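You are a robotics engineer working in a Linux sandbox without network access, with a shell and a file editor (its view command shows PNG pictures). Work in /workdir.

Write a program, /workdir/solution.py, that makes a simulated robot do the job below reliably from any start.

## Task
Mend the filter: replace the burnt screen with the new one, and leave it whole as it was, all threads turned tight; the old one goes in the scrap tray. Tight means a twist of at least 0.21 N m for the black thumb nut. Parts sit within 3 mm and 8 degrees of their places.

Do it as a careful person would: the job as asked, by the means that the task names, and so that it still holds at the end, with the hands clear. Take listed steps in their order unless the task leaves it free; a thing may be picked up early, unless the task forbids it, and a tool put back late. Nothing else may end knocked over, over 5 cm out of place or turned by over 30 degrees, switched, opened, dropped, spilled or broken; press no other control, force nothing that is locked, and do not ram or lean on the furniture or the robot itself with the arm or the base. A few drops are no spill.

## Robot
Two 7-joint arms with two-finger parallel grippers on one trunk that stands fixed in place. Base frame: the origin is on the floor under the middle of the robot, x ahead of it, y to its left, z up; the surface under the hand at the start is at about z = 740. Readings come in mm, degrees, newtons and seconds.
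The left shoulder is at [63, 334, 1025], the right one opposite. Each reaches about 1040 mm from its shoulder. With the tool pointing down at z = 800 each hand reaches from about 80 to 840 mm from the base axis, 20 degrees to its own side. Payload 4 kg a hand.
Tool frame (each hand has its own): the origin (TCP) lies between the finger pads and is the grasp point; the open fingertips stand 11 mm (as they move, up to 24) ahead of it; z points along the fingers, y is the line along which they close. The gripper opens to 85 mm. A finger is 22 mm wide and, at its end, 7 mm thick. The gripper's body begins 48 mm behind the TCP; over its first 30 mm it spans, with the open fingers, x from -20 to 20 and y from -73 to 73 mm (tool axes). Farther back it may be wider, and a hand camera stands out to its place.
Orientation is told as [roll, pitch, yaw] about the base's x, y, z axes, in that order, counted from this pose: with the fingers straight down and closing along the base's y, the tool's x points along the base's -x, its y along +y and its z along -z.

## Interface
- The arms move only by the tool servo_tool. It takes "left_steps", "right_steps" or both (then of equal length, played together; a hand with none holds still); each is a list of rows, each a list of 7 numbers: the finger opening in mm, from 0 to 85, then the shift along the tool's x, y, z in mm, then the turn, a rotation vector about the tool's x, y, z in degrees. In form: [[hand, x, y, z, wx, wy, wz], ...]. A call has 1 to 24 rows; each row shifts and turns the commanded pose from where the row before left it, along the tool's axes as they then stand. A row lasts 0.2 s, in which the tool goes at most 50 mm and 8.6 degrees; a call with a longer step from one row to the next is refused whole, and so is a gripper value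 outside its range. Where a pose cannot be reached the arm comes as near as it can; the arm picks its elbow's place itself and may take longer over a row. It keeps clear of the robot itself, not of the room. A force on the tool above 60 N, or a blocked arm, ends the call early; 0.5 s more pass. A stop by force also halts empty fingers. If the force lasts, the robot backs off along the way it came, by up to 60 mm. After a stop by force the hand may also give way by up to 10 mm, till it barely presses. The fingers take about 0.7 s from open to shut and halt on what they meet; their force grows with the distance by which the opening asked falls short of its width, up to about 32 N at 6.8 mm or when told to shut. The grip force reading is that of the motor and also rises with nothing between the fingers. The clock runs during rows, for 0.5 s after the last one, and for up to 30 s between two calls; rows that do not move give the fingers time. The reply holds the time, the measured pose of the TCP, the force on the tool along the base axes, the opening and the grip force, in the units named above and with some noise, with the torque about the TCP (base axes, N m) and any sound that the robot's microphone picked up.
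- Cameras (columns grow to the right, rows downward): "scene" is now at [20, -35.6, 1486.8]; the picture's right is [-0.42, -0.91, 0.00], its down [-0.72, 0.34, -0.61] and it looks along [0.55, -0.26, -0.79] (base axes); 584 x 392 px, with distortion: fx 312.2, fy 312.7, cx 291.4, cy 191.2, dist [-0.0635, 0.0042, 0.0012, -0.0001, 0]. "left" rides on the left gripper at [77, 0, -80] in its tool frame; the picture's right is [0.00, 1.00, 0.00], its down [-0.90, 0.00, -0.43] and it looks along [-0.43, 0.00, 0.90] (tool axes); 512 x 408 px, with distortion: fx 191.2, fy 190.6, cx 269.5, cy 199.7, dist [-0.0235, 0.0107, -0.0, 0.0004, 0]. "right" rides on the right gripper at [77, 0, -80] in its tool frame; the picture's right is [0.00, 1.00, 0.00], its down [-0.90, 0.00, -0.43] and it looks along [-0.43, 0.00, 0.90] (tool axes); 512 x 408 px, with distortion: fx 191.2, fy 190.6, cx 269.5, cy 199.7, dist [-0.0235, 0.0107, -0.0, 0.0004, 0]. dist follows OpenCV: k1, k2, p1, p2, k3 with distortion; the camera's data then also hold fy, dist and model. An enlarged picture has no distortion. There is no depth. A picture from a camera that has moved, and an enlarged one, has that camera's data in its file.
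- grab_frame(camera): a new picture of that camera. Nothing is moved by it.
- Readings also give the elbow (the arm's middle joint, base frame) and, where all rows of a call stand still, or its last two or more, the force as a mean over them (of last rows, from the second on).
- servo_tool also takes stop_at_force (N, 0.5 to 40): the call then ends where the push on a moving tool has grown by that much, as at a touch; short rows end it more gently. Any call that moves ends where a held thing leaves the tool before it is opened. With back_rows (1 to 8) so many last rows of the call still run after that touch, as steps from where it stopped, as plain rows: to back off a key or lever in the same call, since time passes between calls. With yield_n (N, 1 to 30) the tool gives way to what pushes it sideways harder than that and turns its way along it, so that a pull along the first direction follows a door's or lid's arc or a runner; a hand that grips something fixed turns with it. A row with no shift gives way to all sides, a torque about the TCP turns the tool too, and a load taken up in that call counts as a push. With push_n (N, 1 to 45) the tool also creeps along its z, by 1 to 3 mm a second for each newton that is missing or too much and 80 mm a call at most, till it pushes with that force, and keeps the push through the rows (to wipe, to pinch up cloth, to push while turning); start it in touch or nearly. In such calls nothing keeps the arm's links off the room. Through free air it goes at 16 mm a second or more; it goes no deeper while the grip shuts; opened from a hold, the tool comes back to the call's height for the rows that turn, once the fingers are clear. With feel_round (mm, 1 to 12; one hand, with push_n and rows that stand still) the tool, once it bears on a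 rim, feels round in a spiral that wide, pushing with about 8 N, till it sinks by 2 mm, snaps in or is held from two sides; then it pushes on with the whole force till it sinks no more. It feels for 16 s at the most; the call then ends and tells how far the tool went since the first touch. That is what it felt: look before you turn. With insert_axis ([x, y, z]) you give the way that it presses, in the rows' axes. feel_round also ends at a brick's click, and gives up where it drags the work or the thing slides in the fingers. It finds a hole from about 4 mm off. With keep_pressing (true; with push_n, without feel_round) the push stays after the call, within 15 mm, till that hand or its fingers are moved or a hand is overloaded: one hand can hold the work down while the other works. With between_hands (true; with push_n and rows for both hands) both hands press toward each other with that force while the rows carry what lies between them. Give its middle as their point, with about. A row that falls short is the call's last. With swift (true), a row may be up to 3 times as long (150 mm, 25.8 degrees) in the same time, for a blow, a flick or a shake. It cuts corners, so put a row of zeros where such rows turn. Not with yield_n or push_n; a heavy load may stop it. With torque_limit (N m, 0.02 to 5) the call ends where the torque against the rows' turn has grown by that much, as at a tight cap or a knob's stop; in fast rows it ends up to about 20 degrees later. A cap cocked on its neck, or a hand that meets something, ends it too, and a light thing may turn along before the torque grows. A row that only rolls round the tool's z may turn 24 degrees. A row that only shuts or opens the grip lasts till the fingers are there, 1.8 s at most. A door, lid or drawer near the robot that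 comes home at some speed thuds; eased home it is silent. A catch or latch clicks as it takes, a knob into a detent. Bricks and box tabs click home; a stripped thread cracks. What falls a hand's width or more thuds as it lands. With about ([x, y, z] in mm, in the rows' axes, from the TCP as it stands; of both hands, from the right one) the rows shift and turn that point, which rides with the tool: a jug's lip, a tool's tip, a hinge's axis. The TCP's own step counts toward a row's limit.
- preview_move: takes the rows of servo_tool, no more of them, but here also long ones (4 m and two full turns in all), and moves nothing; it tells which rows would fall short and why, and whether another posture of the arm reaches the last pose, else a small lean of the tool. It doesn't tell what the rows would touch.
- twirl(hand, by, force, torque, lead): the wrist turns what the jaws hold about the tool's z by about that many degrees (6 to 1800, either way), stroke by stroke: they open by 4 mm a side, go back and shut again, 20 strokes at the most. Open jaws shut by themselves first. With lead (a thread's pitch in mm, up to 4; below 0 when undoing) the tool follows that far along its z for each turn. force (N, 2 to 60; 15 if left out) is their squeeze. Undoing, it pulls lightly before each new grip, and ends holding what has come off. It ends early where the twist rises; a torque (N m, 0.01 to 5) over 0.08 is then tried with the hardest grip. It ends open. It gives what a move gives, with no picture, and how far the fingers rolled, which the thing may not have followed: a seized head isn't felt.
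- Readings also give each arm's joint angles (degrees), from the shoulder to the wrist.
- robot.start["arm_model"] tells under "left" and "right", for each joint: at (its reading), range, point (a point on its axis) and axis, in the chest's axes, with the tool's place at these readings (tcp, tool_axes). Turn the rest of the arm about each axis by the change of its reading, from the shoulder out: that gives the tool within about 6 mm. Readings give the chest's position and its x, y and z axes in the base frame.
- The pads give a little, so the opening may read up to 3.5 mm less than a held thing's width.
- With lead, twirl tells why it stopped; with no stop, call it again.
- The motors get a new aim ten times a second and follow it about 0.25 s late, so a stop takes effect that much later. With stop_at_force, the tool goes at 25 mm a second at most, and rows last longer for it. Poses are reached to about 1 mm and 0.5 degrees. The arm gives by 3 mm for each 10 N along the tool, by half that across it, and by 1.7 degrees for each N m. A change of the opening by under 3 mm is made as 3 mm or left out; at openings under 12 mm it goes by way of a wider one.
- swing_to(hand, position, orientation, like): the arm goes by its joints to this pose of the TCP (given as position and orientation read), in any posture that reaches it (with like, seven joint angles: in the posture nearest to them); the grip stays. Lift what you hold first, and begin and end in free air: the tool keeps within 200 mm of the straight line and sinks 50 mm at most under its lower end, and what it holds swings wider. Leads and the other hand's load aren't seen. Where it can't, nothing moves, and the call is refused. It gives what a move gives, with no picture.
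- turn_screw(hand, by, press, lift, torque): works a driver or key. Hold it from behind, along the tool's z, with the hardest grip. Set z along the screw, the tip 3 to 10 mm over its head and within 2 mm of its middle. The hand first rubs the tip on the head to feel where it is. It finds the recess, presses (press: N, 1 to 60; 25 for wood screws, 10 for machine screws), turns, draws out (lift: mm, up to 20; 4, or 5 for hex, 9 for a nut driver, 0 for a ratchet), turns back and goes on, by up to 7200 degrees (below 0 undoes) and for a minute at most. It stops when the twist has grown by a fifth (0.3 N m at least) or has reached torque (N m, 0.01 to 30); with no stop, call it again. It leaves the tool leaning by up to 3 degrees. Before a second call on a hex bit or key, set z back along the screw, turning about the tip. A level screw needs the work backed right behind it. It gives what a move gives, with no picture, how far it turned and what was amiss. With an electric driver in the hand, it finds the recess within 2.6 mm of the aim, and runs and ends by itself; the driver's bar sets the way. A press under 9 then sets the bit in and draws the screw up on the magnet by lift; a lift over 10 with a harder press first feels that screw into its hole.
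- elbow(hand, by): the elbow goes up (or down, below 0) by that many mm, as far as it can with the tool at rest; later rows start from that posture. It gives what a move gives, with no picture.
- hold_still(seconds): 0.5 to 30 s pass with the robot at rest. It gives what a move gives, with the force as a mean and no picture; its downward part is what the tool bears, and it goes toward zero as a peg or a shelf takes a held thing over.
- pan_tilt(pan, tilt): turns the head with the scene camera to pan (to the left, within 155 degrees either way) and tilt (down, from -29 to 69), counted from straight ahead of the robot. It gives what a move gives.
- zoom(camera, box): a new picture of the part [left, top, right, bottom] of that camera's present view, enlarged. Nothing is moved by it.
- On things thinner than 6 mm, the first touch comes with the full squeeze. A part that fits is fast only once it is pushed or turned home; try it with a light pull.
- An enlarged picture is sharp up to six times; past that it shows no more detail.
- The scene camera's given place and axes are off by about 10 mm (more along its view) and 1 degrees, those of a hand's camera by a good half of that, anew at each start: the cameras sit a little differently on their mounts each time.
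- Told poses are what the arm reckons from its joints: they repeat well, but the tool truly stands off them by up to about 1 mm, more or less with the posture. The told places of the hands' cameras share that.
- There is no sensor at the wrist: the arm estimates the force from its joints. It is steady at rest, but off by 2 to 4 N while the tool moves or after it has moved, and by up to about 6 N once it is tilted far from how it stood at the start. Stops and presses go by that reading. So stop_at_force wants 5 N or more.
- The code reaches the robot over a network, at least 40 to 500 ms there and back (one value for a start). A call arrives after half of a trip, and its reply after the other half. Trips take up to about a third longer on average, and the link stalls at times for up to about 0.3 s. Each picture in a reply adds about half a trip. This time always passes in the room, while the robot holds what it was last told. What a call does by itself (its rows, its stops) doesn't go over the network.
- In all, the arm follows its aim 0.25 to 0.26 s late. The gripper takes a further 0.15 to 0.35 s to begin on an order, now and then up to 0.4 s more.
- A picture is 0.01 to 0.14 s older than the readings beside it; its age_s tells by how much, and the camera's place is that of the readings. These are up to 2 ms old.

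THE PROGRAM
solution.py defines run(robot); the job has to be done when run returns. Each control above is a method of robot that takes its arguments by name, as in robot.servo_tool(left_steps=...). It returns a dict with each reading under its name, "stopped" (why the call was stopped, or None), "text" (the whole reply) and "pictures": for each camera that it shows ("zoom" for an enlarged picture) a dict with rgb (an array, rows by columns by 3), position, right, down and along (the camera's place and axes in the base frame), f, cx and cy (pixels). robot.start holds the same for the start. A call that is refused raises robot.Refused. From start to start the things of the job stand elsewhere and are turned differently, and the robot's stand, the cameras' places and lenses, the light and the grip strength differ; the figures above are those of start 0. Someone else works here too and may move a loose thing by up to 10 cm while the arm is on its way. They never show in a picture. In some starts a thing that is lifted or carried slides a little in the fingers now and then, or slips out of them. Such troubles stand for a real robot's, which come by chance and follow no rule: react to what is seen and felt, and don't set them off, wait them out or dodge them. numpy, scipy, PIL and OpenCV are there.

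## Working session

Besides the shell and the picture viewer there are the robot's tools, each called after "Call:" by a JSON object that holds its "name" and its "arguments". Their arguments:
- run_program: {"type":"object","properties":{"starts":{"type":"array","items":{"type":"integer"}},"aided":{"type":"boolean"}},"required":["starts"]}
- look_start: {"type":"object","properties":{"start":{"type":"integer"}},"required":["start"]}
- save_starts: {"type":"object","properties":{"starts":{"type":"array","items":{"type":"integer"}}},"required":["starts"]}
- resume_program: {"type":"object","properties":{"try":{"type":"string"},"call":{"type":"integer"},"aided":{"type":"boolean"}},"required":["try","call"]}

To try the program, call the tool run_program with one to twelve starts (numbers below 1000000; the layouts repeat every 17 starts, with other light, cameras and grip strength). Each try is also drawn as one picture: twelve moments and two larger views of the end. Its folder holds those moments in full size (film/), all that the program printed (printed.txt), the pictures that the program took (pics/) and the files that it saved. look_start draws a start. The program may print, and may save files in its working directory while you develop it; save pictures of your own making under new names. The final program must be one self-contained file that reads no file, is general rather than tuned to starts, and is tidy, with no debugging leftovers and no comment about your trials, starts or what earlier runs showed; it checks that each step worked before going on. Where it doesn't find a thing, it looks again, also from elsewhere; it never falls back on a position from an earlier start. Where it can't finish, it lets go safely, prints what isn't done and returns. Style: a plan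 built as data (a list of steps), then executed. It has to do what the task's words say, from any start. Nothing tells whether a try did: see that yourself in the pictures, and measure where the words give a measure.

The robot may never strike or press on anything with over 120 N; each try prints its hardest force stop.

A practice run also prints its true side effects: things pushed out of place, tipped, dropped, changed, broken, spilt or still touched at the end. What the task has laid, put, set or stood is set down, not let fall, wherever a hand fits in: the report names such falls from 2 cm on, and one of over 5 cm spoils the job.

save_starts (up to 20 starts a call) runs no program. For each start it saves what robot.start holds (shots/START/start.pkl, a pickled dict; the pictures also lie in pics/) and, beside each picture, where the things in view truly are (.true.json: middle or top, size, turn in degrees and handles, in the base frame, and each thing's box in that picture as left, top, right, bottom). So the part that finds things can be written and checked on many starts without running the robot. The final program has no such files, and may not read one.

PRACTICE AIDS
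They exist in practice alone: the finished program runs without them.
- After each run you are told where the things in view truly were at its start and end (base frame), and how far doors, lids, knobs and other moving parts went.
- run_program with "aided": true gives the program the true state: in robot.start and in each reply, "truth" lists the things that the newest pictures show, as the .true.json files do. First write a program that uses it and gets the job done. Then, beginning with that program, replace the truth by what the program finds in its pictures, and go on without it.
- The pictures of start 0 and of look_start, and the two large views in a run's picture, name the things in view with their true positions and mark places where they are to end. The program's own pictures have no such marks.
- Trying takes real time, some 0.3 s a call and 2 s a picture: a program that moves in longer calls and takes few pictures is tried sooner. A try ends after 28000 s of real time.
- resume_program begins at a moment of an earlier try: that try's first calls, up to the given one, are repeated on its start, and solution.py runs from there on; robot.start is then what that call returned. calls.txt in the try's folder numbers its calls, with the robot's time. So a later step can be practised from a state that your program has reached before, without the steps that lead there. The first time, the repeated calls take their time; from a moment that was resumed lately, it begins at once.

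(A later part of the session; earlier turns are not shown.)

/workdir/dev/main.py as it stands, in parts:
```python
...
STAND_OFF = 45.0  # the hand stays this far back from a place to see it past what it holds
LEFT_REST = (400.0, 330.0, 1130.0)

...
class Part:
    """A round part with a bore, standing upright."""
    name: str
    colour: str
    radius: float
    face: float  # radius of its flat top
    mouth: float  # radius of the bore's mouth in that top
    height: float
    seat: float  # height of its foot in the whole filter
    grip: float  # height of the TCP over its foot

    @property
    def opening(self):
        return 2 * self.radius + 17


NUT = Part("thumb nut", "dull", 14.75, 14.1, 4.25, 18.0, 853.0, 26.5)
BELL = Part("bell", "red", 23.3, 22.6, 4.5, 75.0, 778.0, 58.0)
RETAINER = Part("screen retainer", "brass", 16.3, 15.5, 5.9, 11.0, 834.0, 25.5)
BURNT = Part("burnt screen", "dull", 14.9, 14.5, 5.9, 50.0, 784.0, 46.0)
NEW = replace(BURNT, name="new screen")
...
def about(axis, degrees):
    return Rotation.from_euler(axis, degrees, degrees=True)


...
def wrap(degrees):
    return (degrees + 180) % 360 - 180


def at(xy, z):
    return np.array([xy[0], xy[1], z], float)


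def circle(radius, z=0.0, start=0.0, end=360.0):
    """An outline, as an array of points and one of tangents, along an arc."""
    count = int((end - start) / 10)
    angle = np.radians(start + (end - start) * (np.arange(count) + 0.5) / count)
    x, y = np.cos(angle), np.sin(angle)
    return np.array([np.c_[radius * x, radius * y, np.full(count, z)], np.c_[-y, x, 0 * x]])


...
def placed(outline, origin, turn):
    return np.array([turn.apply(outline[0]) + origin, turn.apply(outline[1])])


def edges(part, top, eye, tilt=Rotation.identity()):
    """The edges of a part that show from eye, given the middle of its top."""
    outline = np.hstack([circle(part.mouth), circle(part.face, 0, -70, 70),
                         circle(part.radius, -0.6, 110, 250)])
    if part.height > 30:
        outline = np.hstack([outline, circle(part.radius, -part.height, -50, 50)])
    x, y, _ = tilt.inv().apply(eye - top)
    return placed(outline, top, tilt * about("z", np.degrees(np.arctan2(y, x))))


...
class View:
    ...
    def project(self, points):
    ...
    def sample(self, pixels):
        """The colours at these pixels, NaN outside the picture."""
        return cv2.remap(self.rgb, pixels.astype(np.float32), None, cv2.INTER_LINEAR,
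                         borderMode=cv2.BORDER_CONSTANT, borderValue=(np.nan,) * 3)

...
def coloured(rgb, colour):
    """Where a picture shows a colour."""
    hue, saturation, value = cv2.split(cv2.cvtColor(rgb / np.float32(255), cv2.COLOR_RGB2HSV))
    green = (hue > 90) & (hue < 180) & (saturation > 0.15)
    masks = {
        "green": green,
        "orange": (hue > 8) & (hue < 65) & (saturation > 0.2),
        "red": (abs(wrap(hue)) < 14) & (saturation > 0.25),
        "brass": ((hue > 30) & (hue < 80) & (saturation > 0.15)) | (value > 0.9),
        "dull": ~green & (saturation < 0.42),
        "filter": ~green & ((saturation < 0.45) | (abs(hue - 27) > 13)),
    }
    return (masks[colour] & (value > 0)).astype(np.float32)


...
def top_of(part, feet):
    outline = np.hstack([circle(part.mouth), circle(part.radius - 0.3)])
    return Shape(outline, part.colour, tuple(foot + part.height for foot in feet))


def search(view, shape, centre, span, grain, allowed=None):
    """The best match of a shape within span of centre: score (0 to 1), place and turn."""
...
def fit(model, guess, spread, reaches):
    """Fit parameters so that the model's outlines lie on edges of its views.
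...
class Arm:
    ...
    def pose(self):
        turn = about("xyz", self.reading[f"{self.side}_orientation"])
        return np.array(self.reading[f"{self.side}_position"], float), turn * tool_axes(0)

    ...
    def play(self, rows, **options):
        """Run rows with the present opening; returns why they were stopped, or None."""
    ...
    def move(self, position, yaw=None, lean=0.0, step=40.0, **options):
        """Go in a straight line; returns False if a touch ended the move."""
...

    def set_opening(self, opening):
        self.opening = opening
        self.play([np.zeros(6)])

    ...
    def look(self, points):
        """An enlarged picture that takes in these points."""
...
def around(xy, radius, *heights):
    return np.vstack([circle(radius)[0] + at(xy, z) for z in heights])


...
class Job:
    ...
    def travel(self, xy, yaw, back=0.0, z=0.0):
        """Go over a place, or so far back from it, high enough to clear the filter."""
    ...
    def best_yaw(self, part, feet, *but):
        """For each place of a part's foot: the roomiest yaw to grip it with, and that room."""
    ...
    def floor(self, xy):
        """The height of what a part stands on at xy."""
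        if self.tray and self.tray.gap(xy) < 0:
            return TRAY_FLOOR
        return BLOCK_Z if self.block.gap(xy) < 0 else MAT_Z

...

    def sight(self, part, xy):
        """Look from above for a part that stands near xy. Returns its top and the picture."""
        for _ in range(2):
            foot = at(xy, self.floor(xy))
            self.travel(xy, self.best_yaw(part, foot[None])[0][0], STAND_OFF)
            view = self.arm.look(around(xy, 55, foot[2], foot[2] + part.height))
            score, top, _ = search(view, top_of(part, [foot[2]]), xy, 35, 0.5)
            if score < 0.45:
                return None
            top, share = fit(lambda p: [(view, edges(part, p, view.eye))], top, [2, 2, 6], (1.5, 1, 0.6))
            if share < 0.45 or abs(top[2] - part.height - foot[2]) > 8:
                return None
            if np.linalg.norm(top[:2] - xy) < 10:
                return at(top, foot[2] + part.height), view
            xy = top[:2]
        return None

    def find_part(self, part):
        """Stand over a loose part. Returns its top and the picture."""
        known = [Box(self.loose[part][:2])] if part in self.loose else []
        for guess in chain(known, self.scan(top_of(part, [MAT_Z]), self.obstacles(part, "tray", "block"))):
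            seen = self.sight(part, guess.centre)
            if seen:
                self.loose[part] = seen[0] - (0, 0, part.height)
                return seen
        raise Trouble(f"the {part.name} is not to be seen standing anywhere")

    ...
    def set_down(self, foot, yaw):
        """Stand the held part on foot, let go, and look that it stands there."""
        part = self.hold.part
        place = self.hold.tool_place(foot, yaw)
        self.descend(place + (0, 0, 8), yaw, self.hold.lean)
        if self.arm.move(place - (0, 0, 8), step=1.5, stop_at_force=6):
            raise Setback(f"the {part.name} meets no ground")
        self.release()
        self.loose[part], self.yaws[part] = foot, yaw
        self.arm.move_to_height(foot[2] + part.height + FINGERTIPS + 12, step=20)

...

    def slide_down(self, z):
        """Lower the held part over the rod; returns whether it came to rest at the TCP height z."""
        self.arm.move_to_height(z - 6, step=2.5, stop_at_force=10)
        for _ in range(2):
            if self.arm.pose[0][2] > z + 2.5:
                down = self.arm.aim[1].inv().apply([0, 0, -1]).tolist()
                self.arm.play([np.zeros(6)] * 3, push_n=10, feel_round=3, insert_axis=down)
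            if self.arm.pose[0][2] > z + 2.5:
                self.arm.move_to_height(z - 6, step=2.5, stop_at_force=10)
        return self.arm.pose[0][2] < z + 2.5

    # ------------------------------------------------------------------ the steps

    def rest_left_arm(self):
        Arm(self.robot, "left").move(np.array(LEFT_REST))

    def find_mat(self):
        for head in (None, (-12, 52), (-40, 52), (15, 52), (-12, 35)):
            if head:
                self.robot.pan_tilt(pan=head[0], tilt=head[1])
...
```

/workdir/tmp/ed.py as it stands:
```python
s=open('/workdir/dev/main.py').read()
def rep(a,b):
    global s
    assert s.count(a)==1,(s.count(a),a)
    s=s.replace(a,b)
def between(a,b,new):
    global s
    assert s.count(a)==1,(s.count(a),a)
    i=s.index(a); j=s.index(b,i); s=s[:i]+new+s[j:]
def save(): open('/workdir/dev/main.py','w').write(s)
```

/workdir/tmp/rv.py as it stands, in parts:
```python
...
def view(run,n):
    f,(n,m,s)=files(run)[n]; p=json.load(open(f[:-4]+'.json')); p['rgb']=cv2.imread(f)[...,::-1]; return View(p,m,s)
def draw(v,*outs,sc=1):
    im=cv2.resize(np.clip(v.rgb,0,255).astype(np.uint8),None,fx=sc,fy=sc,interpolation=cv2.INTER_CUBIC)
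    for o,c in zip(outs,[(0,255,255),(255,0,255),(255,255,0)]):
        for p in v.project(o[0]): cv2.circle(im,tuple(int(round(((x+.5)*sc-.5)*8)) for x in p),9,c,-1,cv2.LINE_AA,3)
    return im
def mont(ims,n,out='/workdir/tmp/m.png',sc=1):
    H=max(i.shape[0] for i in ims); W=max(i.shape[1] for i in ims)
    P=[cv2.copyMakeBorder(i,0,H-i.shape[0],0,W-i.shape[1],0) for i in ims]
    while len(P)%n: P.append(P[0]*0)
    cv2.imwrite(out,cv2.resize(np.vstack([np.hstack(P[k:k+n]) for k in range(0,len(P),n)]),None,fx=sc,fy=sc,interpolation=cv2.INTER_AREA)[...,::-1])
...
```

View /workdir/tmp/m.png

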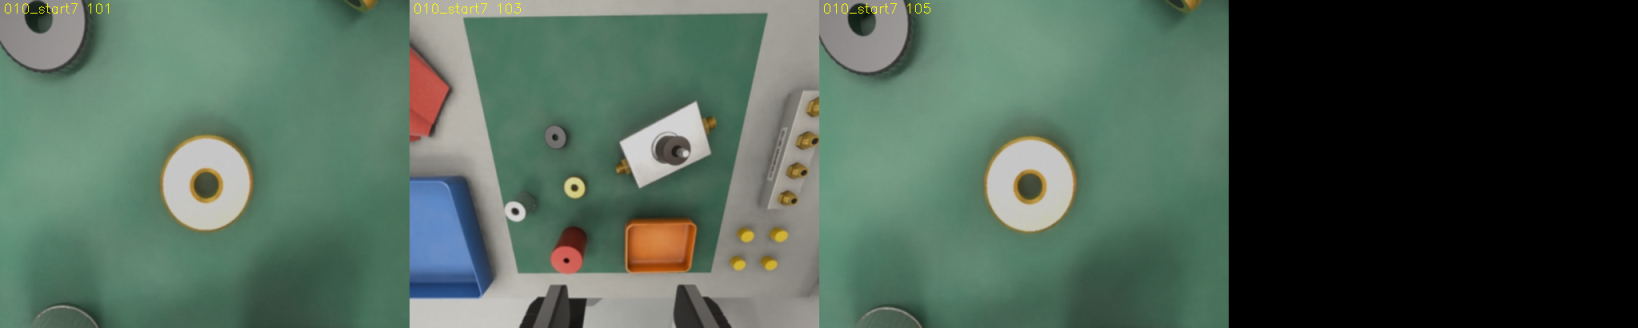

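```bash
cd /workdir && awk '/transfer new screen/{f=1} f' runs/010_start6/log.txt | cut -c1-230 | head -60; python tmp/summ.py 010 3 | cut -c1-420
```

```text
 373.8 #122 > transfer new screen, filter
 373.8 #122  > take_loose new screen
 373.8 #122   > find_part new screen
 373.8 #122    > sight new screen, [534.34  23.53]
 376.1 #124     < search view, shape:dull, [534.34  23.53], 35, 0.50 -> (0.99, [534.34  23.53 791.  ], 0.00)
 376.1 #124     < fit fn, [534.34  23.53 791.  ], (2, 2, 6), (1.50, 1, 0.60) -> ([534.48  23.68 790.45], 1.00)
 376.1 #124    < sight  -> ([534.48  23.68 791.  ], view)
 376.1 #124   < find_part  -> ([534.48  23.68 791.  ], view)
 381.5 #126   . servo_tool {'stop_at_force': 9} [534.6, 23.2, 827.2] [-0.1, 0.0, -119.9] F [1.1, 0.3, 0.1] w 46.5 j7 16.4   
 381.5 #127   < search view, shape:dull, [534.48  23.68 791.  ], 10, 0.40 -> (0.74, [535.28  23.68 791.  ], 0.00)
 381.5 #127   < fit fn, [534.48  23.68 791.  ], (2, 2, 1), (1.50, 1, 0.60) -> ([534.59  23.72 790.76], 0.92)
 385.2 #129   . servo_tool {'stop_at_force': 9} [535.1, 24.0, 787.1] [0.0, 0.0, -120.4] F [0.2, 1.6, 0.0] w 46.5 j7 15.5   
 385.2 #129   > grip new screen, [534.59  23.72 790.76]
 387.1 #130   < hold [-0.59 -0.   -3.56]
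 387.1 #130  > put_on_filter 
 387.1 #130   > find_rod 
 387.1 #130    > find_filter 
 391.3 #133     T new [559.0, -181.0, 879.0] yaw -149.0 tilt 0 foot 854.0
 391.3 #133     < search view, shape:filter, [ 601.87 -167.74], 30, 1.20 -> (0.98, [ 601.87 -167.74  778.  ], 72)
 391.3 #133     < fit fn, (601.87, -167.74, 72), (3, 3, 3), (3, 1.50, 0.80) -> ([ 601.77 -167.78   71.  ], 0.86)
 391.3 #134    < fit fn, [ 601.77 -167.78], (0.70, 0.70), (1.00, 0.60, 0.40) -> ([ 601.49 -167.85], 0.76)
 391.3 #134   < tip [ 601.49 -167.85] vs block [-0.28 -0.07]
 391.3 #134   > check_hold 
 391.3 #135    < fit fn, [-0.59 -0.   -3.56  0.  ], (0.30, 0.50, 2, 1), (1.50, 1, 0.60) -> ([-0.58 -0.04 -3.71  0.16], 0.32)
 391.3 #135    < search view, shape:dull, [ 558.73 -181.28  926.86], 12, 0.50 -> (0.52, [ 565.73 -179.28  912.86], 0.00)
 391.3 #135    < fit fn, [ 6.53  0.62 10.36  0.  ], (4, 1, 4, 6), (3, 2, 1, 0.60) -> ([ 2.5   0.27 14.81 -1.02], 0.80)
 391.3 #135   < hold True [ 2.5   0.27 14.81] -1.02
 394.2 #137   > slide_down 848.85
 395.6 #138    . servo_tool {'stop_at_force': 10} [599.3, -168.0, 936.1] [0.0, -0.8, -162.8] F [-1.1, 1.4, -0.6] w 28.8 j7 -0.6 TOUCH  
 412.9 #139    . servo_tool {'push_n': 10, 'feel_round': 3, 'insert_axis': [0.013962180339145393, 0.0, 0.9999025240093042]} [598.5, -168.0, 933.1] [-0.2, -0.6, -163.8] F [2.2, 4.4, 4.4] w 28.8 j7 -1.4   []
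 414.4 #140    . servo_tool {'stop_at_force': 10} [597.5, -169.3, 932.9] [0.0, -0.7, -163.2] F [0.4, 1.8, -1.3] w 28.8 j7 -0.9 TOUCH  
 435.0 #141    . servo_tool {'push_n': 10, 'feel_round': 3, 'insert_axis': [0.012217000835247294, 2.168404344971009e-19, 0.9999253696604522]} [603.3, -168.1, 852.1] [-0.2, 0.1, -162.8] F [1.1, 2.1, -0.1] w 28.8 j7 -0.6   []
 436.6 #142    . servo_tool {'stop_at_force': 10} [604.0, -167.7, 848.2] [-0.1, 0.2, -162.8] F [0.1, 1.9, 6.8] w 28.8 j7 -0.7   
 441.8 #146    . servo_tool {'stop_at_force': 10} [604.1, -167.6, 848.1] [-0.1, 0.5, -162.8] F [-1.9, 1.4, 14.7] w 28.8 j7 -0.6   
 446.9 #150    . servo_tool {'stop_at_force': 10} [604.1, -167.4, 846.5] [-0.1, 0.8, -162.8] F [-2.1, 1.2, 19.5] w 28.8 j7 -0.6   
 450.6 #153   ! slide_down Trouble the arm does not reach its aim
 450.6 #153  ! put_on_filter Trouble the arm does not reach its aim
 450.6 #153 ! transfer Trouble the arm does not reach its aim
 450.6 #153 > let_go 
 450.6 #153  > put_on_mat 
 459.0 #160   T new [555.0, -15.0, 904.0] yaw -105.0 tilt 1 foot 879.0 HELD [-1.49  0.06 37.84]
 459.0 #160   > check_hold 
 459.0 #161    T new [555.0, -15.0, 904.0] yaw -105.0 tilt 1 foot 879.0 HELD [-1.49  0.06 37.84]
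 459.0 #161    < fit fn, [ 2.5   0.27 14.81 -1.02], (0.30, 0.50, 2, 1), (1.50, 1, 0.60) -> ([ 2.49  0.35 14.45 -0.98], 0.28)
 459.0 #161    < search view, shape:dull, [557.44 -11.24 926.94], 12, 0.50 -> (0.82, [554.94 -15.24 928.94], 0.00)
 459.0 #161    < fit fn, [-2.    0.02 12.74 -1.02], (4, 1, 4, 6), (3, 2, 1, 0.60) -> ([-0.68  0.04 11.61  0.55], 0.96)
 459.0 #161   < hold True [-0.68  0.04 11.61] 0.55
 459.0 #161   > set_down [578.5  25.5 741. ], 240.00
 467.0 #163    . servo_tool {'stop_at_force': 9} [578.8, 25.8, 810.0] [-0.2, 0.6, -119.9] F [-0.5, 2.2, 0.0] w 28.8 j7 19.8   
 469.4 #164    . servo_tool {'stop_at_force': 6} [579.2, 26.5, 803.5] [-0.2, 0.6, -119.9] F [-0.1, 1.8, 0.5] w 28.8 j7 19.8 TOUCH  
 469.4 #164    > release 
 473.2 #167  > withdraw 
 476.5 #169 real 942.5828852653503
== runs/010_start1  484.6  86 real 839.485
  min calibrate:s 0.96 calibrate:s 0.75 calibrate:f 0.73 find_tray:s 0.90 find_part:s 0.99 sight:s:s 0.96 sight:f:f 0.78 find_filt:s 0.79 find_filt:f 0.83 foot_on_r:s 0.65 foot_on_r:f 0.72 check_hol:f 0.84 check_hol:s 0.76 take_loos:s 0.82 take_loos:f 0.84 find_rod::f 0.65
  hold nut>mat -0.1,-0.1,-1.4/-0.2 | bell>mat -0.2,-0.3,0.3/-0.1 | ring>mat -0.0,0.0,0.3/-0.4 | burnt>tray -0.1,-0.1,0.1/0.3 | new>filter -0.6,-0.1,1.3/2.5 | ring>filter -0.1,-0.9,0.0/-0.5 | ring>filter -0.1,-0.1,0.2/-0.9
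  tip ptp [0.5 0. ] feet 851.7 855.4 857.9 777.7 832.8 783.5 782.4 twirl -890 -890 -530O
  * 414.7#137 new>filter . servo_tool {'push_n': 10, 'feel_round': 3, 'insert_axis': [-0.045362988129253656, 4.336808689942018e-19, 0.998970569790715]} [715.2, -238.6, 831.9] [-0.2, 2.2, -171.7] F [0.5, -0.2, -0.9] w 29.6 j7 2.2   []
  * 459.0#170 ring>filter ! put_on_filter Trouble the arm does not reach its aim
  * 459.0#170 ring>filter ! transfer Trouble the arm does not reach its aim
== runs/010_start2  714.3  0 real 1266.468
  min calibrate:s 0.79 calibrate:s 0.77 calibrate:f 0.85 find_tray:s 0.91 find_part:s 0.97 sight:s:s 0.01 sight:f:f 0.83 find_filt:s 0.81 find_filt:f 0.78 foot_on_r:s 0.63 foot_on_r:f 0.76 check_hol:f 0.86 check_hol:s 0.73 take_loos:s 0.77 take_loos:f 0.90 find_rod::f 1.00
  hold nut>mat 0.1,-0.1,0.7/0.7 | bell>mat 0.1,-0.4,0.2/-0.1 | ring>mat 0.0,-0.0,-0.1/-0.2 | burnt>tray 0.1,-0.1,-0.1/-0.0 | new>filter 0.2,-0.2,-0.7/0.2 | ring>filter -0.0,-0.2,-0.5/-0.5 | bell>filter 0.2,-0.1,0.3/-0.1 | nut>filter 0.1,0.1,-0.0/0.6
  tip ptp [0.4 0.3] feet 853.2 856.4 859.1 778.3 833.5 784.1 785.1 834.3 778.4 857.9 857.6 854.5 twirl -930 -750 -570O 930 930 300T
  * 478.4#199 nut>filter ! take_loose Setback the fingers are empty
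  * 478.4#199 nut>filter > recover thumb nut
  * 518.9#222 nut>filter . servo_tool {'push_n': 10, 'feel_round': 3, 'insert_axis': [-0.012217000835247047, -0.00523557306966098, 0.9999116629308932]} [471.0, -78.9, 886.3] [0.7, 1.5, -149.5] F [1.8, -0.3, -2.2] w 29.7 j7 -6.1 3 (right hand): it sank and
== runs/010_start4  735.9  2 real 1240.436
  min calibrate:s 0.96 calibrate:s 0.82 calibrate:f 0.77 find_tray:s 0.91 find_part:s 0.98 sight:s:s 0.25 sight:f:f 0.93 find_filt:s 0.79 find_filt:f 0.80 foot_on_r:s 0.60 foot_on_r:f 0.84 check_hol:f 0.76 check_hol:s 0.78 take_loos:s 0.01 take_loos:f 0.84 find_rod::f 0.79
  hold nut>mat 0.1,-0.0,0.2/0.2 | bell>mat 0.2,-0.2,0.7/-0.1 | ring>mat -0.0,-0.1,-0.0/-0.4 | burnt>tray 0.2,-0.1,-0.4/0.1 | new>filter -0.4,-0.0,2.4/1.7 | ring>filter -0.0,0.0,-0.1/-0.2 | bell>filter 0.2,-0.1,-0.5/-0.2 | nut>filter 0.1,0.0,0.1/0.5
  tip ptp [0.1 0.3] feet 853.8 855.8 859.2 778.5 834. 783.8 784.5 834.0 778.6 857.6 857.1 855.4 853.1 twirl -900 -900 -540O 910 910 332T 8T
  * 391.9#125 new>filter ! take_loose Setback the new screen is not where it was
  * 391.9#125 new>filter > recover new screen
  * 429.1#148 new>filter . servo_tool {'push_n': 10, 'feel_round': 3, 'insert_axis': [-0.024432178152653028, -4.336808689942018e-19, 0.9997014897811831]} [625.4, -194.6, 832.3] [0.3, 1.3, -165.8] F [-0.6, 0.2, -0.9] w 28.9 j7 -1.2   []
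== runs/010_start6  476.5  69 real 942.582
  min calibrate:s 0.96 calibrate:s 0.78 calibrate:f 0.76 find_tray:s 0.90 find_part:s 0.99 sight:s:s 0.82 sight:f:f 0.90 find_filt:s 0.78 find_filt:f 0.75 foot_on_r:s 0.64 foot_on_r:f 0.83 check_hol:f 0.28 check_hol:s 0.52 take_loos:s 0.74 take_loos:f 0.92 find_rod::f 0.76
  hold nut>mat 0.1,0.1,-0.2/0.5 | bell>mat 0.1,-0.1,-0.2/0.1 | ring>mat 0.0,-0.0,0.6/-0.3 | burnt>tray 0.2,-0.0,0.1/-0.1 | new>filter 3.1,0.3,18.4/-1.0 | new>filter -0.1,0.0,15.2/0.6
  tip ptp [0. 0.] feet 853.8 857.1 859.3 778.4 834.8 784.1 twirl -910 -730 -550O
  * 412.9#139 new>filter . servo_tool {'push_n': 10, 'feel_round': 3, 'insert_axis': [0.013962180339145393, 0.0, 0.9999025240093042]} [598.5, -168.0, 933.1] [-0.2, -0.6, -163.8] F [2.2, 4.4, 4.4] w 28.8 j7 -1.4   []
  * 435.0#141 new>filter . servo_tool {'push_n': 10, 'feel_round': 3, 'insert_axis': [0.012217000835247294, 2.168404344971009e-19, 0.9999253696604522]} [603.3, -168.1, 852.1] [-0.2, 0.1, -162.8] F [1.1, 2.1, -0.1] w 28.8 j7 -0.6   []
  * 450.6#153 new>filter ! put_on_filter Trouble the arm does not reach its aim
== runs/010_start7  375.0  17 real 708.314
  min calibrate:s 0.84 calibrate:s 0.69 calibrate:f 0.76 find_tray:s 0.92 find_part:s 0.15 sight:s:s 0.15 sight:f:f 0.97 find_filt:s 0.79 find_filt:f 0.78 foot_on_r:s 0.63 foot_on_r:f 0.75 check_hol:f 0.98 check_hol:s 0.80
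  hold nut>mat 0.1,-0.0,1.0/0.9 | bell>mat 0.2,-0.1,0.4/-0.1 | ring>mat 0.0,-0.0,0.6/-0.3
  * 372.3#115 ring>mat ! find_part Trouble the screen retainer is not to be seen standing anywhere
  * 372.3#115 ring>mat ! arrived Trouble the screen retainer is not to be seen standing anywhere
  * 372.3#115 ring>mat ! transfer Trouble the screen retainer is not to be seen standing anywhere
== runs/010_start8  815.6  45 real 1329.61
  min calibrate:s 0.81 calibrate:s 0.74 calibrate:f 0.76 find_tray:s 0.91 find_part:s 0.99 sight:s:s 0.01 sight:f:f 0.78 find_filt:s 0.81 find_filt:f 0.75 foot_on_r:s 0.56 foot_on_r:f 0.80 check_hol:f 0.88 check_hol:s 0.68 take_loos:s 0.00 take_loos:f 0.84 find_rod::f 0.94
  hold nut>mat 0.2,-0.1,1.2/0.7 | bell>mat 0.2,0.0,0.5/0.1 | ring>mat 0.0,-0.0,-0.1/-0.1 | burnt>tray 0.1,-0.1,0.0/0.2 | new>filter 0.2,-0.2,0.4/0.7 | ring>filter 0.0,-0.1,-0.5/0.1 | bell>filter 0.2,-0.2,-0.4/0.1 | nut>filter 0.0,-0.2,-0.3/0.3
  tip ptp [0.2 0.4] feet 853.7 856.0 859.0 778.7 834.1 784.5 784.1 833.9 778.3 858.1 858.0 854.7 twirl -720 -900 -720O 900 900 379T
  * 436.2#125 new>filter ! take_loose Setback the new screen is not where it was
  * 436.2#125 new>filter > recover new screen
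  * 483.0#148 new>filter . servo_tool {'push_n': 10, 'feel_round': 3, 'insert_axis': [-0.012217000835247047, -0.001745198111449739, 0.9999238466874083]} [650.9, -190.9, 830.9] [-0.2, 1.3, -166.4] F [-0.9, -0.3, 0.5] w 28.9 j7 1.7   []
== runs/010_start10  447.9  64 real 801.167
  min calibrate:s 0.95 calibrate:s 0.81 calibrate:f 0.72 find_tray:s 0.89 find_part:s 0.99 sight:s:s 0.82 sight:f:f 0.97 find_filt:s 0.79 find_filt:f 0.75 foot_on_r:s 0.58 foot_on_r:f 0.82 check_hol:f 0.93 check_hol:s 0.70 take_loos:s 0.72 take_loos:f 0.88 find_rod::f 1.00
  hold nut>mat 0.1,-0.1,0.1/0.2 | bell>mat 0.2,-0.2,0.3/-0.1 | ring>mat 0.1,-0.2,-0.2/-0.1 | burnt>tray 0.1,-0.2,0.1/0.1 | new>filter -0.1,-0.1,0.0/0.5 | new>filter -0.1,-0.3,-1.2/1.4
  tip ptp [0. 0.] feet 852.5 856.7 859.2 778.3 833.2 784.4 twirl -900 -890 -530O
  * 423.0#148 new>filter ! put_on_filter Trouble the arm does not reach its aim
  * 423.0#148 new>filter ! transfer Trouble the arm does not reach its aim
  * 423.0#148 new>filter > let_go
== runs/010_start11  726.5  3 real 1246.647
  min calibrate:s 0.91 calibrate:s 0.80 calibrate:f 0.82 find_tray:s 0.90 find_part:s 0.99 sight:s:s 0.94 sight:f:f 0.78 find_filt:s 0.73 find_filt:f 0.66 foot_on_r:s 0.62 foot_on_r:f 0.74 check_hol:f 0.80 check_hol:s 0.59 take_loos:s 0.72 take_loos:f 0.86 find_rod::f 1.00
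  hold nut>mat -0.0,0.3,-0.1/-0.1 | bell>mat 0.0,0.3,-0.0/-0.1 | ring>mat -0.0,0.3,0.1/-0.6 | burnt>tray -0.1,0.3,2.9/0.4 | new>filter 0.1,0.2,0.1/0.0 | ring>filter -0.1,0.3,-0.3/-0.8 | bell>filter -0.2,0.3,0.4/0.1 | nut>filter 0.0,0.3,0.4/0.0
  tip ptp [0.4 0.2] feet 852.7 856.2 859.5 778.3 834.0 784.6 783.6 833.7 777.7 857.3 857.0 855. twirl -910 -900 -360O 900 900 372T
== runs/010_start13  478.0  66 real 831.167
  min calibrate:s 0.89 calibrate:s 0.75 calibrate:f 0.77 find_tray:s 0.89 find_part:s 0.98 sight:s:s 0.82 sight:f:f 0.77 find_filt:s 0.74 find_filt:f 0.78 foot_on_r:s 0.69 foot_on_r:f 0.78 check_hol:f 0.84 check_hol:s 0.68 take_loos:s 0.87 take_loos:f 0.91 find_rod::f 0.94
  hold nut>mat 0.1,0.1,0.3/0.9 | bell>mat 0.2,-0.1,0.0/0.2 | ring>mat 0.0,0.1,0.0/0.2 | burnt>tray 0.2,-0.1,-0.0/0.2 | new>filter 0.2,0.1,-0.0/0.3 | new>filter 0.4,0.1,-0.5/0.8
  tip ptp [0. 0.] feet 852.4 855.8 857.9 777.3 832.7 783.0 twirl -910 -730 -550O
  * 449.7#150 new>filter ! put_on_filter Trouble the arm does not reach its aim
  * 449.7#150 new>filter ! transfer Trouble the arm does not reach its aim
  * 449.7#150 new>filter > let_go
== runs/010_start14  705.1  4 real 1270.835
  min calibrate:s 0.87 calibrate:s 0.73 calibrate:f 0.78 find_tray:s 0.91 find_part:s 0.99 sight:s:s 0.96 sight:f:f 0.78 find_filt:s 0.78 find_filt:f 0.69 foot_on_r:s 0.55 foot_on_r:f 0.78 check_hol:f 0.62 check_hol:s 0.45 take_loos:s 0.73 take_loos:f 0.85 find_rod::f 0.93
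  hold nut>mat 0.1,0.0,0.4/0.8 | bell>mat 0.2,0.3,-0.2/-0.1 | ring>mat 0.0,-0.0,-0.0/-0.4 | burnt>tray 0.1,0.1,0.1/0.3 | new>filter 0.1,0.2,0.4/0.3 | ring>filter -0.1,0.2,0.0/-0.7 | bell>filter 0.1,0.1,-0.3/0.2 | nut>filter 0.0,0.0,-0.4/0.4
  tip ptp [0.2 0.2] feet 853.5 856.8 858.5 778.2 834.1 784.6 784.9 834.4 777.9 856.9 857.3 854.7 twirl -910 -730 -550O 910 910 332T
== runs/010_start15  591.6  46 real 1093.12
  min calibrate:s 0.97 calibrate:s 0.74 calibrate:f 0.75 find_tray:s 0.91 find_part:s 0.99 sight:s:s 0.07 sight:f:f 0.84 find_filt:s 0.78 find_filt:f 0.75 foot_on_r:s 0.60 foot_on_r:f 0.76 check_hol:f 0.78 check_hol:s 0.67 take_loos:s 0.00 take_loos:f 0.83 find_rod::f 0.86
  hold nut>mat -0.0,-0.8,-2.4/0.2 | bell>mat 0.1,-0.1,-0.1/0.1 | ring>mat 0.0,-0.1,0.1/-0.2 | burnt>tray 0.1,-0.1,-0.4/-0.2 | new>filter 0.1,-0.1,0.0/0.1 | ring>filter 0.0,-0.1,0.5/-0.3 | bell>filter -0.1,-0.2,-0.2/-0.2 | nut>filter -0.0,-0.3,-0.5/-0.0 | nut>filter -0.1,-0.0,-0.8/-0.7
  tip ptp [0.1 0.2] feet 852.6 856.0 859.4 777.8 833.7 783.6 783.6 833.4 777.5 twirl -880 -890 -530O
  * 406.1#125 new>filter ! take_loose Setback the new screen is not where it was
  * 406.1#125 new>filter > recover new screen
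  * 560.2#226 nut>filter ! put_on_filter Trouble the arm does not reach its aim
== runs/010_start16  468.2  64 real 832.531
  min calibrate:s 0.97 calibrate:s 0.78 calibrate:f 0.82 find_tray:s 0.91 find_part:s 0.98 sight:s:s 0.94 sight:f:f 0.78 find_filt:s 0.74 find_filt:f 0.74 foot_on_r:s 0.61 foot_on_r:f 0.81 check_hol:f 0.86 check_hol:s 0.70 take_loos:s 0.85 take_loos:f 0.94 find_rod::f 1.00
  hold nut>mat 0.1,0.1,-0.1/0.8 | bell>mat 0.1,-0.2,0.5/0.2 | ring>mat 0.0,-0.2,0.4/-0.3 | burnt>tray 0.1,-0.1,0.0/0.5 | new>filter 0.0,-0.1,0.2/1.5 | new>filter 0.1,-0.0,-0.8/3.3
  tip ptp [0. 0.] feet 853.7 856.5 859.5 778.9 834.4 784.8 twirl -890 -890 -530O
  * 441.3#148 new>filter ! put_on_filter Trouble the arm does not reach its aim
  * 441.3#148 new>filter ! transfer Trouble the arm does not reach its aim
  * 441.3#148 new>filter > let_go
```

```bash
cd /workdir && ls runs/006_start2 runs/010_start6 | head -40; grep -l "left the tool" runs/*/printed.txt runs/*/log.txt 2>/dev/null; grep -n -B6 -A6 "left the tool" runs/006_start*/printed.txt | cut -c1-260 | head -70
```

```text
runs/006_start2:
bell_aim.pkl
bell_aim.png
bell_done.pkl
bell_done.png
bell_got0.pkl
bell_got0.png
bell_held0.pkl
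bell_held0.png
bell_held1.pkl
bell_held1.png
bell_in.pkl
bell_in.png
bell_laid.pkl
bell_laid.png
bell_on.pkl
bell_on.png
bell_over.pkl
bell_over.png
bell_see.pkl
bell_see.png
bell_wide.pkl
bell_wide.png
cal0.pkl
cal0.png
cal1.pkl
cal1.png
cal2.pkl
cal2.png
cal3.pkl
cal3.png
cal4.pkl
cal4.png
cal5.pkl
cal5.png
calls.txt
end.pkl
end.png
film
film.png
runs/006_start0/printed.txt
runs/006_start9/printed.txt
runs/006_start0/printed.txt-40-      T bell [395.0, -85.0, 789.0] yaw -125.0 tilt 0 [751.0, 826.0] rel [-0.2  0.1 21.6]
runs/006_start0/printed.txt-41-bell down t 168.3 [395.4, -84.8, 800.0] [0.0, 0.1, 135.1] F [-0.4, 0.0, 1.3] M [0.18, 0.24, 0.08] w 46.4 g 31.8 stop stopped in row 1 (right hand): the force on the tool changed by as much as was asked; the  j4 j7 112.1 -54.7 
runs/006_start0/printed.txt-42-      T bell [395.0, -85.0, 778.0] yaw -125.0 tilt 0 [741.0, 816.0] rel [ 0.1  0.1 72.5]
runs/006_start0/printed.txt-43-      T base [613.0, -213.0, 804.0] yaw -125.0 tilt 0 [741.0, 867.0] rel [  0.8  -1.3 100.6]
runs/006_start0/printed.txt-44-ring t 180.1 [613.0, -213.3, 856.3] [-0.2, -0.2, 134.8] F [2.1, 2.3, 1.6] M [0.28, 0.41, 0.04] w 32.4 g 31.8 stop  j4 j7 77.1 -38.7 
runs/006_start0/printed.txt-45-      T ring [613.0, -213.0, 839.0] yaw -124.0 tilt 0 [834.0, 845.0] rel [-0.2 -0.2 17.3]
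runs/006_start0/printed.txt:46:ring up t 182.0 [612.5, -213.9, 896.3] [0.3, 0.1, 134.8] F [-0.3, 0.1, 0.7] M [0.04, 0.26, 0.07] w 0.0 g 25.2 stop stopped in row 3 (right hand): the held thing left the tool; the commanded pose is now the j4 j7 73.9 -40.4 
runs/006_start0/printed.txt-47-      T ring [613.0, -212.0, 840.0] yaw -123.0 tilt 0 [834.0, 845.0] rel [-1.1 -2.  56.3]
runs/006_start0/printed.txt-48-      T ring [613.0, -212.0, 840.0] yaw -123.0 tilt 0 [834.0, 845.0] rel [-1.1 -2.  56.3]
runs/006_start0/printed.txt-49-      T old [613.0, -213.0, 809.0] yaw -125.0 tilt 0 [784.0, 834.0] rel [-0.4 -1.4 87.3]
runs/006_start0/printed.txt-50-ring carried t 184.8 [394.7, -280.6, 902.1] [-0.1, 0.1, 134.9] F [0.7, 1.4, 0.2] M [0.19, 0.39, -0.09] w 0.0 g 26.4 stop  j4 j7 119.6 -38.2 
runs/006_start0/printed.txt-51-      T ring [613.0, -212.0, 840.0] yaw -123.0 tilt 0 [834.0, 845.0] rel [ 105.4 -202.9   62.6]
runs/006_start0/printed.txt-52-      T ring [613.0, -212.0, 840.0] yaw -123.0 tilt 0 [834.0, 845.0] rel [ 106.1 -202.7  -66.3]
--
runs/006_start9/printed.txt-52-      T ring [535.0, -50.0, 759.0] yaw -121.0 tilt 0 [753.0, 765.0] rel [-0.5  0.1 16.2]
runs/006_start9/printed.txt-53-ring down t 173.4 [535.4, -50.4, 764.6] [-0.1, -0.1, 180.0] F [0.8, 0.2, -1.0] M [0.0, 0.06, 0.18] w 32.3 g 42.7 stop stopped in row 1 (right hand): the force on the tool changed by as much as was asked; the  j4 j7 83.5 -22.9 
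runs/006_start9/printed.txt-54-      T ring [535.0, -50.0, 746.0] yaw -122.0 tilt 0 [741.0, 752.0] rel [ 0.9  0.2 68.5]
runs/006_start9/printed.txt-55-      T base [671.0, -53.0, 804.0] yaw -121.0 tilt 0 [741.0, 867.0] rel [  0.6   0.4 100.7]
runs/006_start9/printed.txt-56-old t 184.1 [671.2, -53.2, 829.6] [0.2, -0.1, -180.0] F [0.9, 1.3, -0.3] M [-0.36, 0.05, 0.19] w 29.9 g 43.1 stop  j4 j7 44.7 -20.5 
runs/006_start9/printed.txt-57-      T old [671.0, -53.0, 809.0] yaw -121.0 tilt 0 [784.0, 834.0] rel [-0.2 -0.3 20.6]
runs/006_start9/printed.txt:58:old up t 186.2 [671.6, -53.1, 906.2] [-0.3, 0.1, -180.0] F [0.5, 0.5, -1.9] M [0.0, 0.09, 0.26] w 0.0 g 33.8 stop stopped in row 6 (right hand): the held thing left the tool; the commanded pose is now the j4 j7 37.9 -20.9 
runs/006_start9/printed.txt-59-      T old [671.0, -52.0, 809.0] yaw -145.0 tilt 0 [784.0, 834.0] rel [-0.8 -0.6 97.2]
runs/006_start9/printed.txt-60-      T ring [535.0, -50.0, 746.0] yaw -122.0 tilt 0 [741.0, 752.0] rel [-136.9   -2.3  160. ]
runs/006_start9/printed.txt-61-      T old [671.0, -52.0, 809.0] yaw -145.0 tilt 0 [784.0, 834.0] rel [-0.8 -0.6 97.2]
runs/006_start9/printed.txt-62-old carried t 188.6 [520.8, -160.6, 925.6] [-0.4, 0.2, -180.0] F [0.1, -0.3, -0.6] M [0.0, -0.04, 0.2] w 0.0 g 35.3 stop  j4 j7 88.6 -15.0 
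runs/006_start9/printed.txt-63-      T old [671.0, -52.0, 809.0] yaw -145.0 tilt 0 [784.0, 834.0] rel [ 149.8 -107.8  117.9]
runs/006_start9/printed.txt-64-      T old [671.0, -52.0, 809.0] yaw -145.0 tilt 0 [784.0, 834.0] rel [ 150.1 -108.9   -7.4]
```

```bash
cd /workdir && python tmp/rv.py 0.8 010_start6 127 133 135 161 010_start16 $(grep -A2 "> check_hold" runs/010_start16/log.txt | grep -o "#[0-9]* *< fit" | tail -2 | grep -o "[0-9]*") 010_start1 $(grep -A2 "> check_hold" runs/010_start1/log.txt | grep -o "#[0-9]* *< fit" | sed -n 5p | grep -o "[0-9]*") 010_start14 $(grep -A2 "> check_hold" runs/010_start14/log.txt | grep -o "#[0-9]* *< fit" | sed -n 4p | grep -o "[0-9]*")
```

```text
(no output)
```

View /workdir/tmp/m.png

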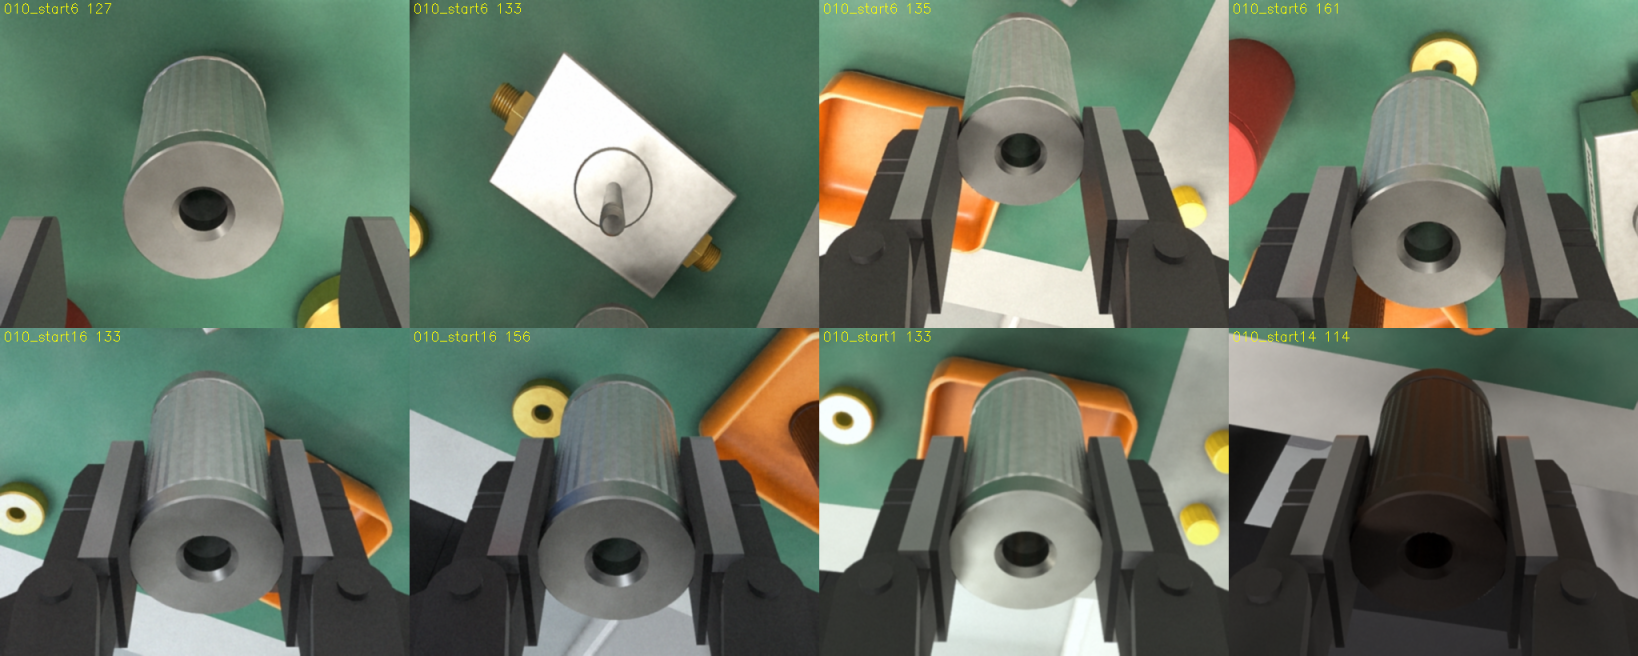

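```bash
cd /workdir && python tmp/summ.py 009 3 | grep -v "  min" | cut -c1-330; cat > tmp/band.py <<'E'
exec(open('/workdir/tmp/rv.py').read().split("if __name__")[0])
import re
ims=[]
for run,n,top in (('010_start6',127,[534.59,23.72,791]),):
    v=view(run,n); top=np.array(top)
    x,y,_=v.eye-top; R=about('z',np.degrees(np.arctan2(y,x)))
    zs=np.arange(2,-56,-.25)
    pts=np.array([placed(circle(14.9,z,-30,30),top,R)[0] for z in zs])
    prof=v.sample(v.project(pts)).mean(1)
    sl=np.linalg.norm(prof[2:]-prof[:-2],axis=1)
    print([(zs[i+1],round(float(sl[i]),1)) for i in range(1,len(sl)-1) if sl[i]>sl[i-1] and sl[i]>=sl[i+1] and sl[i]>3])
    ims.append(draw(v,placed(circle(14.9,-50,-50,50),top,R),placed(circle(14.9,-46,-50,50),top,R),placed(circle(14.9,-4,-50,50),top,R),sc=2))
mont(ims,1)
E
python tmp/band.py
```

```text
== runs/009_start0  742.7  7 real 1502.797
  hold nut>mat 0.1,0.2,1.0/0.8 | bell>mat 0.3,0.1,0.6/-0.1 | ring>mat 0.0,-0.1,0.8/-0.4 | burnt>tray 0.2,0.1,0.2/-0.1 | new>filter 0.1,0.2,0.0/0.2 | ring>filter -0.0,0.2,-0.9/-0.3 | bell>filter 0.3,0.1,0.0/-0.3 | nut>filter 0.0,-0.1,-0.8/0.4
  tip ptp [0.8 0.6] feet 853.6 856.7 859.2 778.6 834.6 784.5 784.5 834.1 779.2 858.0 858.0 854.8 853.5 twirl -910 -730 -550O 910 910 332T 1T
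== runs/009_start5  707.7  7 real 1528.824
  hold nut>mat 0.1,-0.1,1.7/0.4 | bell>mat -0.3,-0.1,0.7/0.5 | ring>mat 0.1,-0.1,1.6/-0.1 | burnt>tray 0.1,-0.2,-0.1/0.1 | new>filter 0.0,-0.1,-0.4/0.2 | ring>filter 0.1,-0.1,-0.1/0.1 | bell>filter 0.1,-0.1,0.0/-0.2 | nut>filter 0.0,0.2,-0.1/0.3
  tip ptp [1.9 1.5] feet 854.0 857.4 860.2 779.4 835.1 784.1 784.0 834.4 778.6 858.5 858.5 855.3 854.1 twirl -890 -900 -540O 900 900 373T 2T
== runs/009_start9  749.1  9 real 1625.498
  hold nut>mat 0.0,-0.0,-2.1/0.3 | bell>mat 0.1,-0.2,0.5/0.2 | ring>mat 0.0,0.1,0.5/-0.4 | burnt>tray 0.1,-0.1,-0.1/0.4 | new>filter 0.1,-0.1,0.2/0.2 | ring>filter 0.0,0.0,0.1/-0.2 | bell>filter 0.1,-0.2,0.2/0.2 | nut>filter 0.1,0.1,-0.1/0.5
  tip ptp [0.7 0.4] feet 853.7 856.8 859.1 778.6 834.6 784.4 784.6 834.5 778.8 858.0 858.0 855.0 853.5 twirl -890 -710 -710O 890 890 389T 1T
  * 491.8#172 bell>filter . servo_tool {'push_n': 10, 'feel_round': 3, 'insert_axis': [-0.00349065141522361, -0.0017453177327606357, 0.9999923845803573]} [671.7, -52.8, 835.8] [0.0, 1.0, -152.2] F [0.3, 5.1, 5.2] w 45.9 j7 3.1   []
== runs/009_start12  785.6  19 real 1566.18
  hold nut>mat 0.0,0.4,0.2/0.1 | bell>mat 0.1,0.6,0.8/0.3 | ring>mat 0.1,0.1,1.8/0.0 | burnt>tray 0.1,0.2,1.4/0.3 | new>filter 0.1,0.2,-0.6/0.5 | ring>filter 0.1,-0.2,-0.1/0.2 | bell>filter 0.0,0.0,-0.7/0.2 | nut>filter 0.1,0.2,0.5/0.8
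  tip ptp [1.3 0.4] feet 853.2 855.6 858.6 778.1 834.5 784.7 784.6 834.4 778.2 857.7 857.7 854.8 853.2 twirl -700 -880 -700O 880 880 404T 0T
[(np.float64(0.25), 29.8), (np.float64(-1.25), 71.6), (np.float64(-5.25), 75.1), (np.float64(-6.0), 35.1), (np.float64(-44.25), 36.9), (np.float64(-46.5), 59.4), (np.float64(-52.0), 3.0)]
```

View /workdir/tmp/m.png

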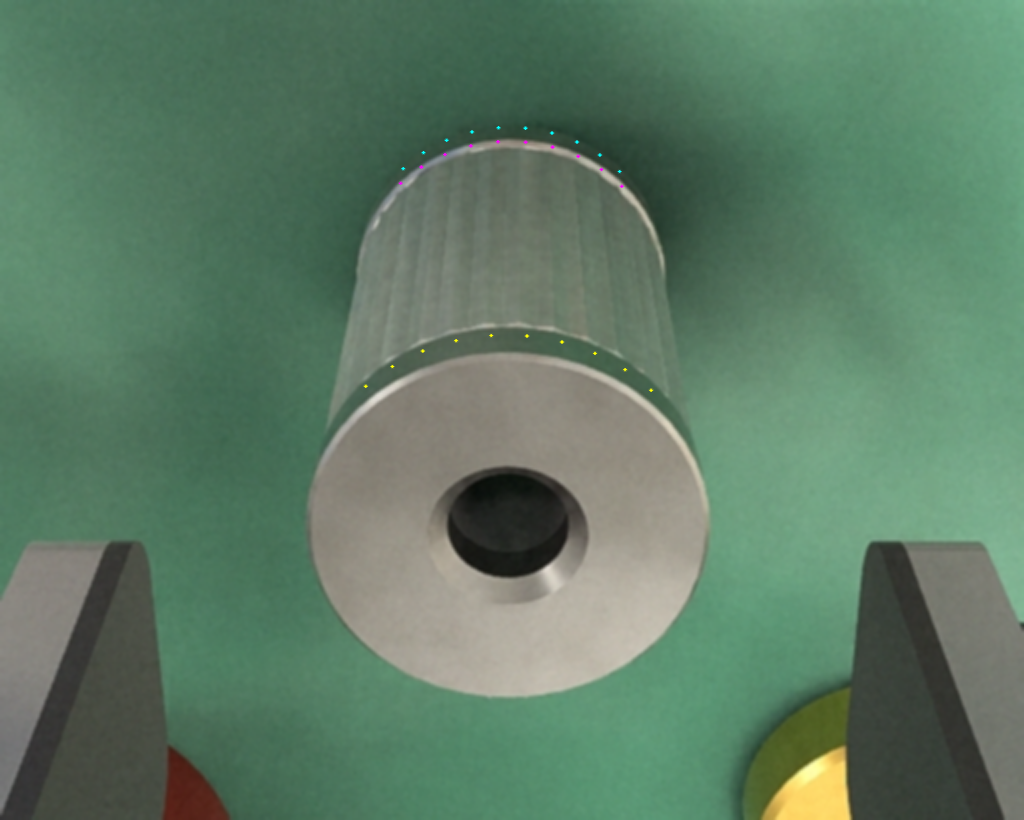

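```bash
cd /workdir && cat > tmp/e1.py <<'E'
exec(open('/workdir/tmp/ed.py').read())
rep('''    grip: float  # height of the TCP over its foot
''','''    grip: float  # height of the TCP over its foot
    rims: tuple = ()  # how far under its top its wall shows edges
''')
rep('75.0, 778.0, 58.0)','75.0, 778.0, 58.0, (75.0,))')
rep('50.0, 784.0, 46.0)','50.0, 784.0, 46.0, (45.5, 50.0))')
between('''    outline = np.hstack([circle(part.mouth), circle(part.face, 0, -70, 70),''','''    x, y, _ = tilt.inv()''','''    outline = np.hstack([circle(part.mouth), circle(part.face, 0, -70, 70), circle(part.radius, -0.6, 110, 250),
                         *(circle(part.radius, -depth, -50, 50) for depth in part.rims)])
''')
rep('''    masks = {
''','''    glare = ~green & (saturation < 0.3) & (value > 0.6)
    masks = {
''')
rep('''"red": (abs(wrap(hue)) < 14) & (saturation > 0.25),''','''"red": glare | ((abs(wrap(hue)) < 14) & (saturation > 0.2)),''')
rep('''"brass": ((hue > 30) & (hue < 80) & (saturation > 0.15)) | (value > 0.9),''','''"brass": glare | ((hue > 30) & (hue < 80) & (saturation > 0.15)),''')
rep('''    def set_opening(self, opening):''','''    def lower(self, z, force, step):
        """Feel straight down toward the height z; returns the height at which the tool ends."""
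        start, axes = self.aim
        count = 1 + int(abs(start[2] - z) / step)
        row = np.r_[axes.inv().apply([0, 0, (z - start[2]) / count]), 0, 0, 0]
        if not self.play([row] * count, stop_at_force=force):
            self.aim = at(start, z), axes
        return self.pose[0][2]

    def set_opening(self, opening):''')
between('''    def slide_down(self, z):''','''    # ------------------------------------------------------------------ the steps''','''    def slide_down(self, z):
        """Lower the held part over the rod; returns whether it came to rest at the TCP height z."""
        for _ in range(3):
            if self.arm.lower(z - OVERTRAVEL, force=10, step=2.5) < z + 3:
                return True
            down = self.arm.aim[1].inv().apply([0, 0, -1]).tolist()
            self.arm.play([np.zeros(6)] * 3, push_n=10, feel_round=3, insert_axis=down)
            if self.arm.pose[0][2] < z + 3:
                return True
        return False

''')
rep('''        if self.arm.move(place - (0, 0, 8), step=1.5, stop_at_force=6):
''','''        if self.arm.lower(place[2] - OVERTRAVEL, force=6, step=1.5) < place[2] - OVERTRAVEL + 2:
''')
rep('''LEFT_REST = ''','''OVERTRAVEL = 10.0  # the hand feels this far past the height at which it expects a touch
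LEFT_REST = ''')
between('''    def sight(self, part, xy):''','''    def find_part(self, part):''','''    def sight(self, part, xy):
        """Look from above for a part that stands near xy. Returns its top and the picture, or None."""
        for back in (STAND_OFF, 0, STAND_OFF):
            foot = at(xy, self.floor(xy))
            self.travel(xy, self.best_yaw(part, foot[None])[0][0], back)
            view = self.arm.look(around(xy, 55, foot[2], foot[2] + part.height))
            score, top, _ = search(view, top_of(part, [foot[2]]), xy, 35, 0.5)
            top, share = fit(lambda p: [(view, edges(part, p, view.eye))], top, [2, 2, 6], (1.5, 1, 0.6))
            if min(score, share) > 0.45 and abs(top[2] - part.height - foot[2]) < 8:
                if np.linalg.norm(top[:2] - xy) < 10:
                    return at(top, foot[2] + part.height), view
                xy = top[:2]
        return None

''')
save()
E
python tmp/e1.py; head -5 runs/010_start6/calls.txt | cut -c1-300; cat runs/010_start6/pics/$(ls runs/010_start6/pics | grep zoom.json | head -1); sed -n 130,137p runs/010_start6/calls.txt | cut -c1-300
```

```text
1 2.6 s servo_tool
2 2.7 s grab_frame
3 8.2 s servo_tool
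4 8.3 s zoom
5 11.3 s servo_tool
{"position": [602.5, -116.8, 1121.4], "right": [0.0008, -1.0, -0.0027], "down": [-0.9041, -0.0019, 0.4274], "along": [-0.4275, 0.0021, -0.9041], "f": 306.7, "cx": 253.4, "cy": 325.5, "age_s": 0.048}130 387.1 s servo_tool
131 389.1 s servo_tool
132 391.3 s servo_tool
133 391.4 s zoom
134 391.6 s zoom
135 391.8 s zoom
136 393.1 s servo_tool
137 394.2 s servo_tool
```

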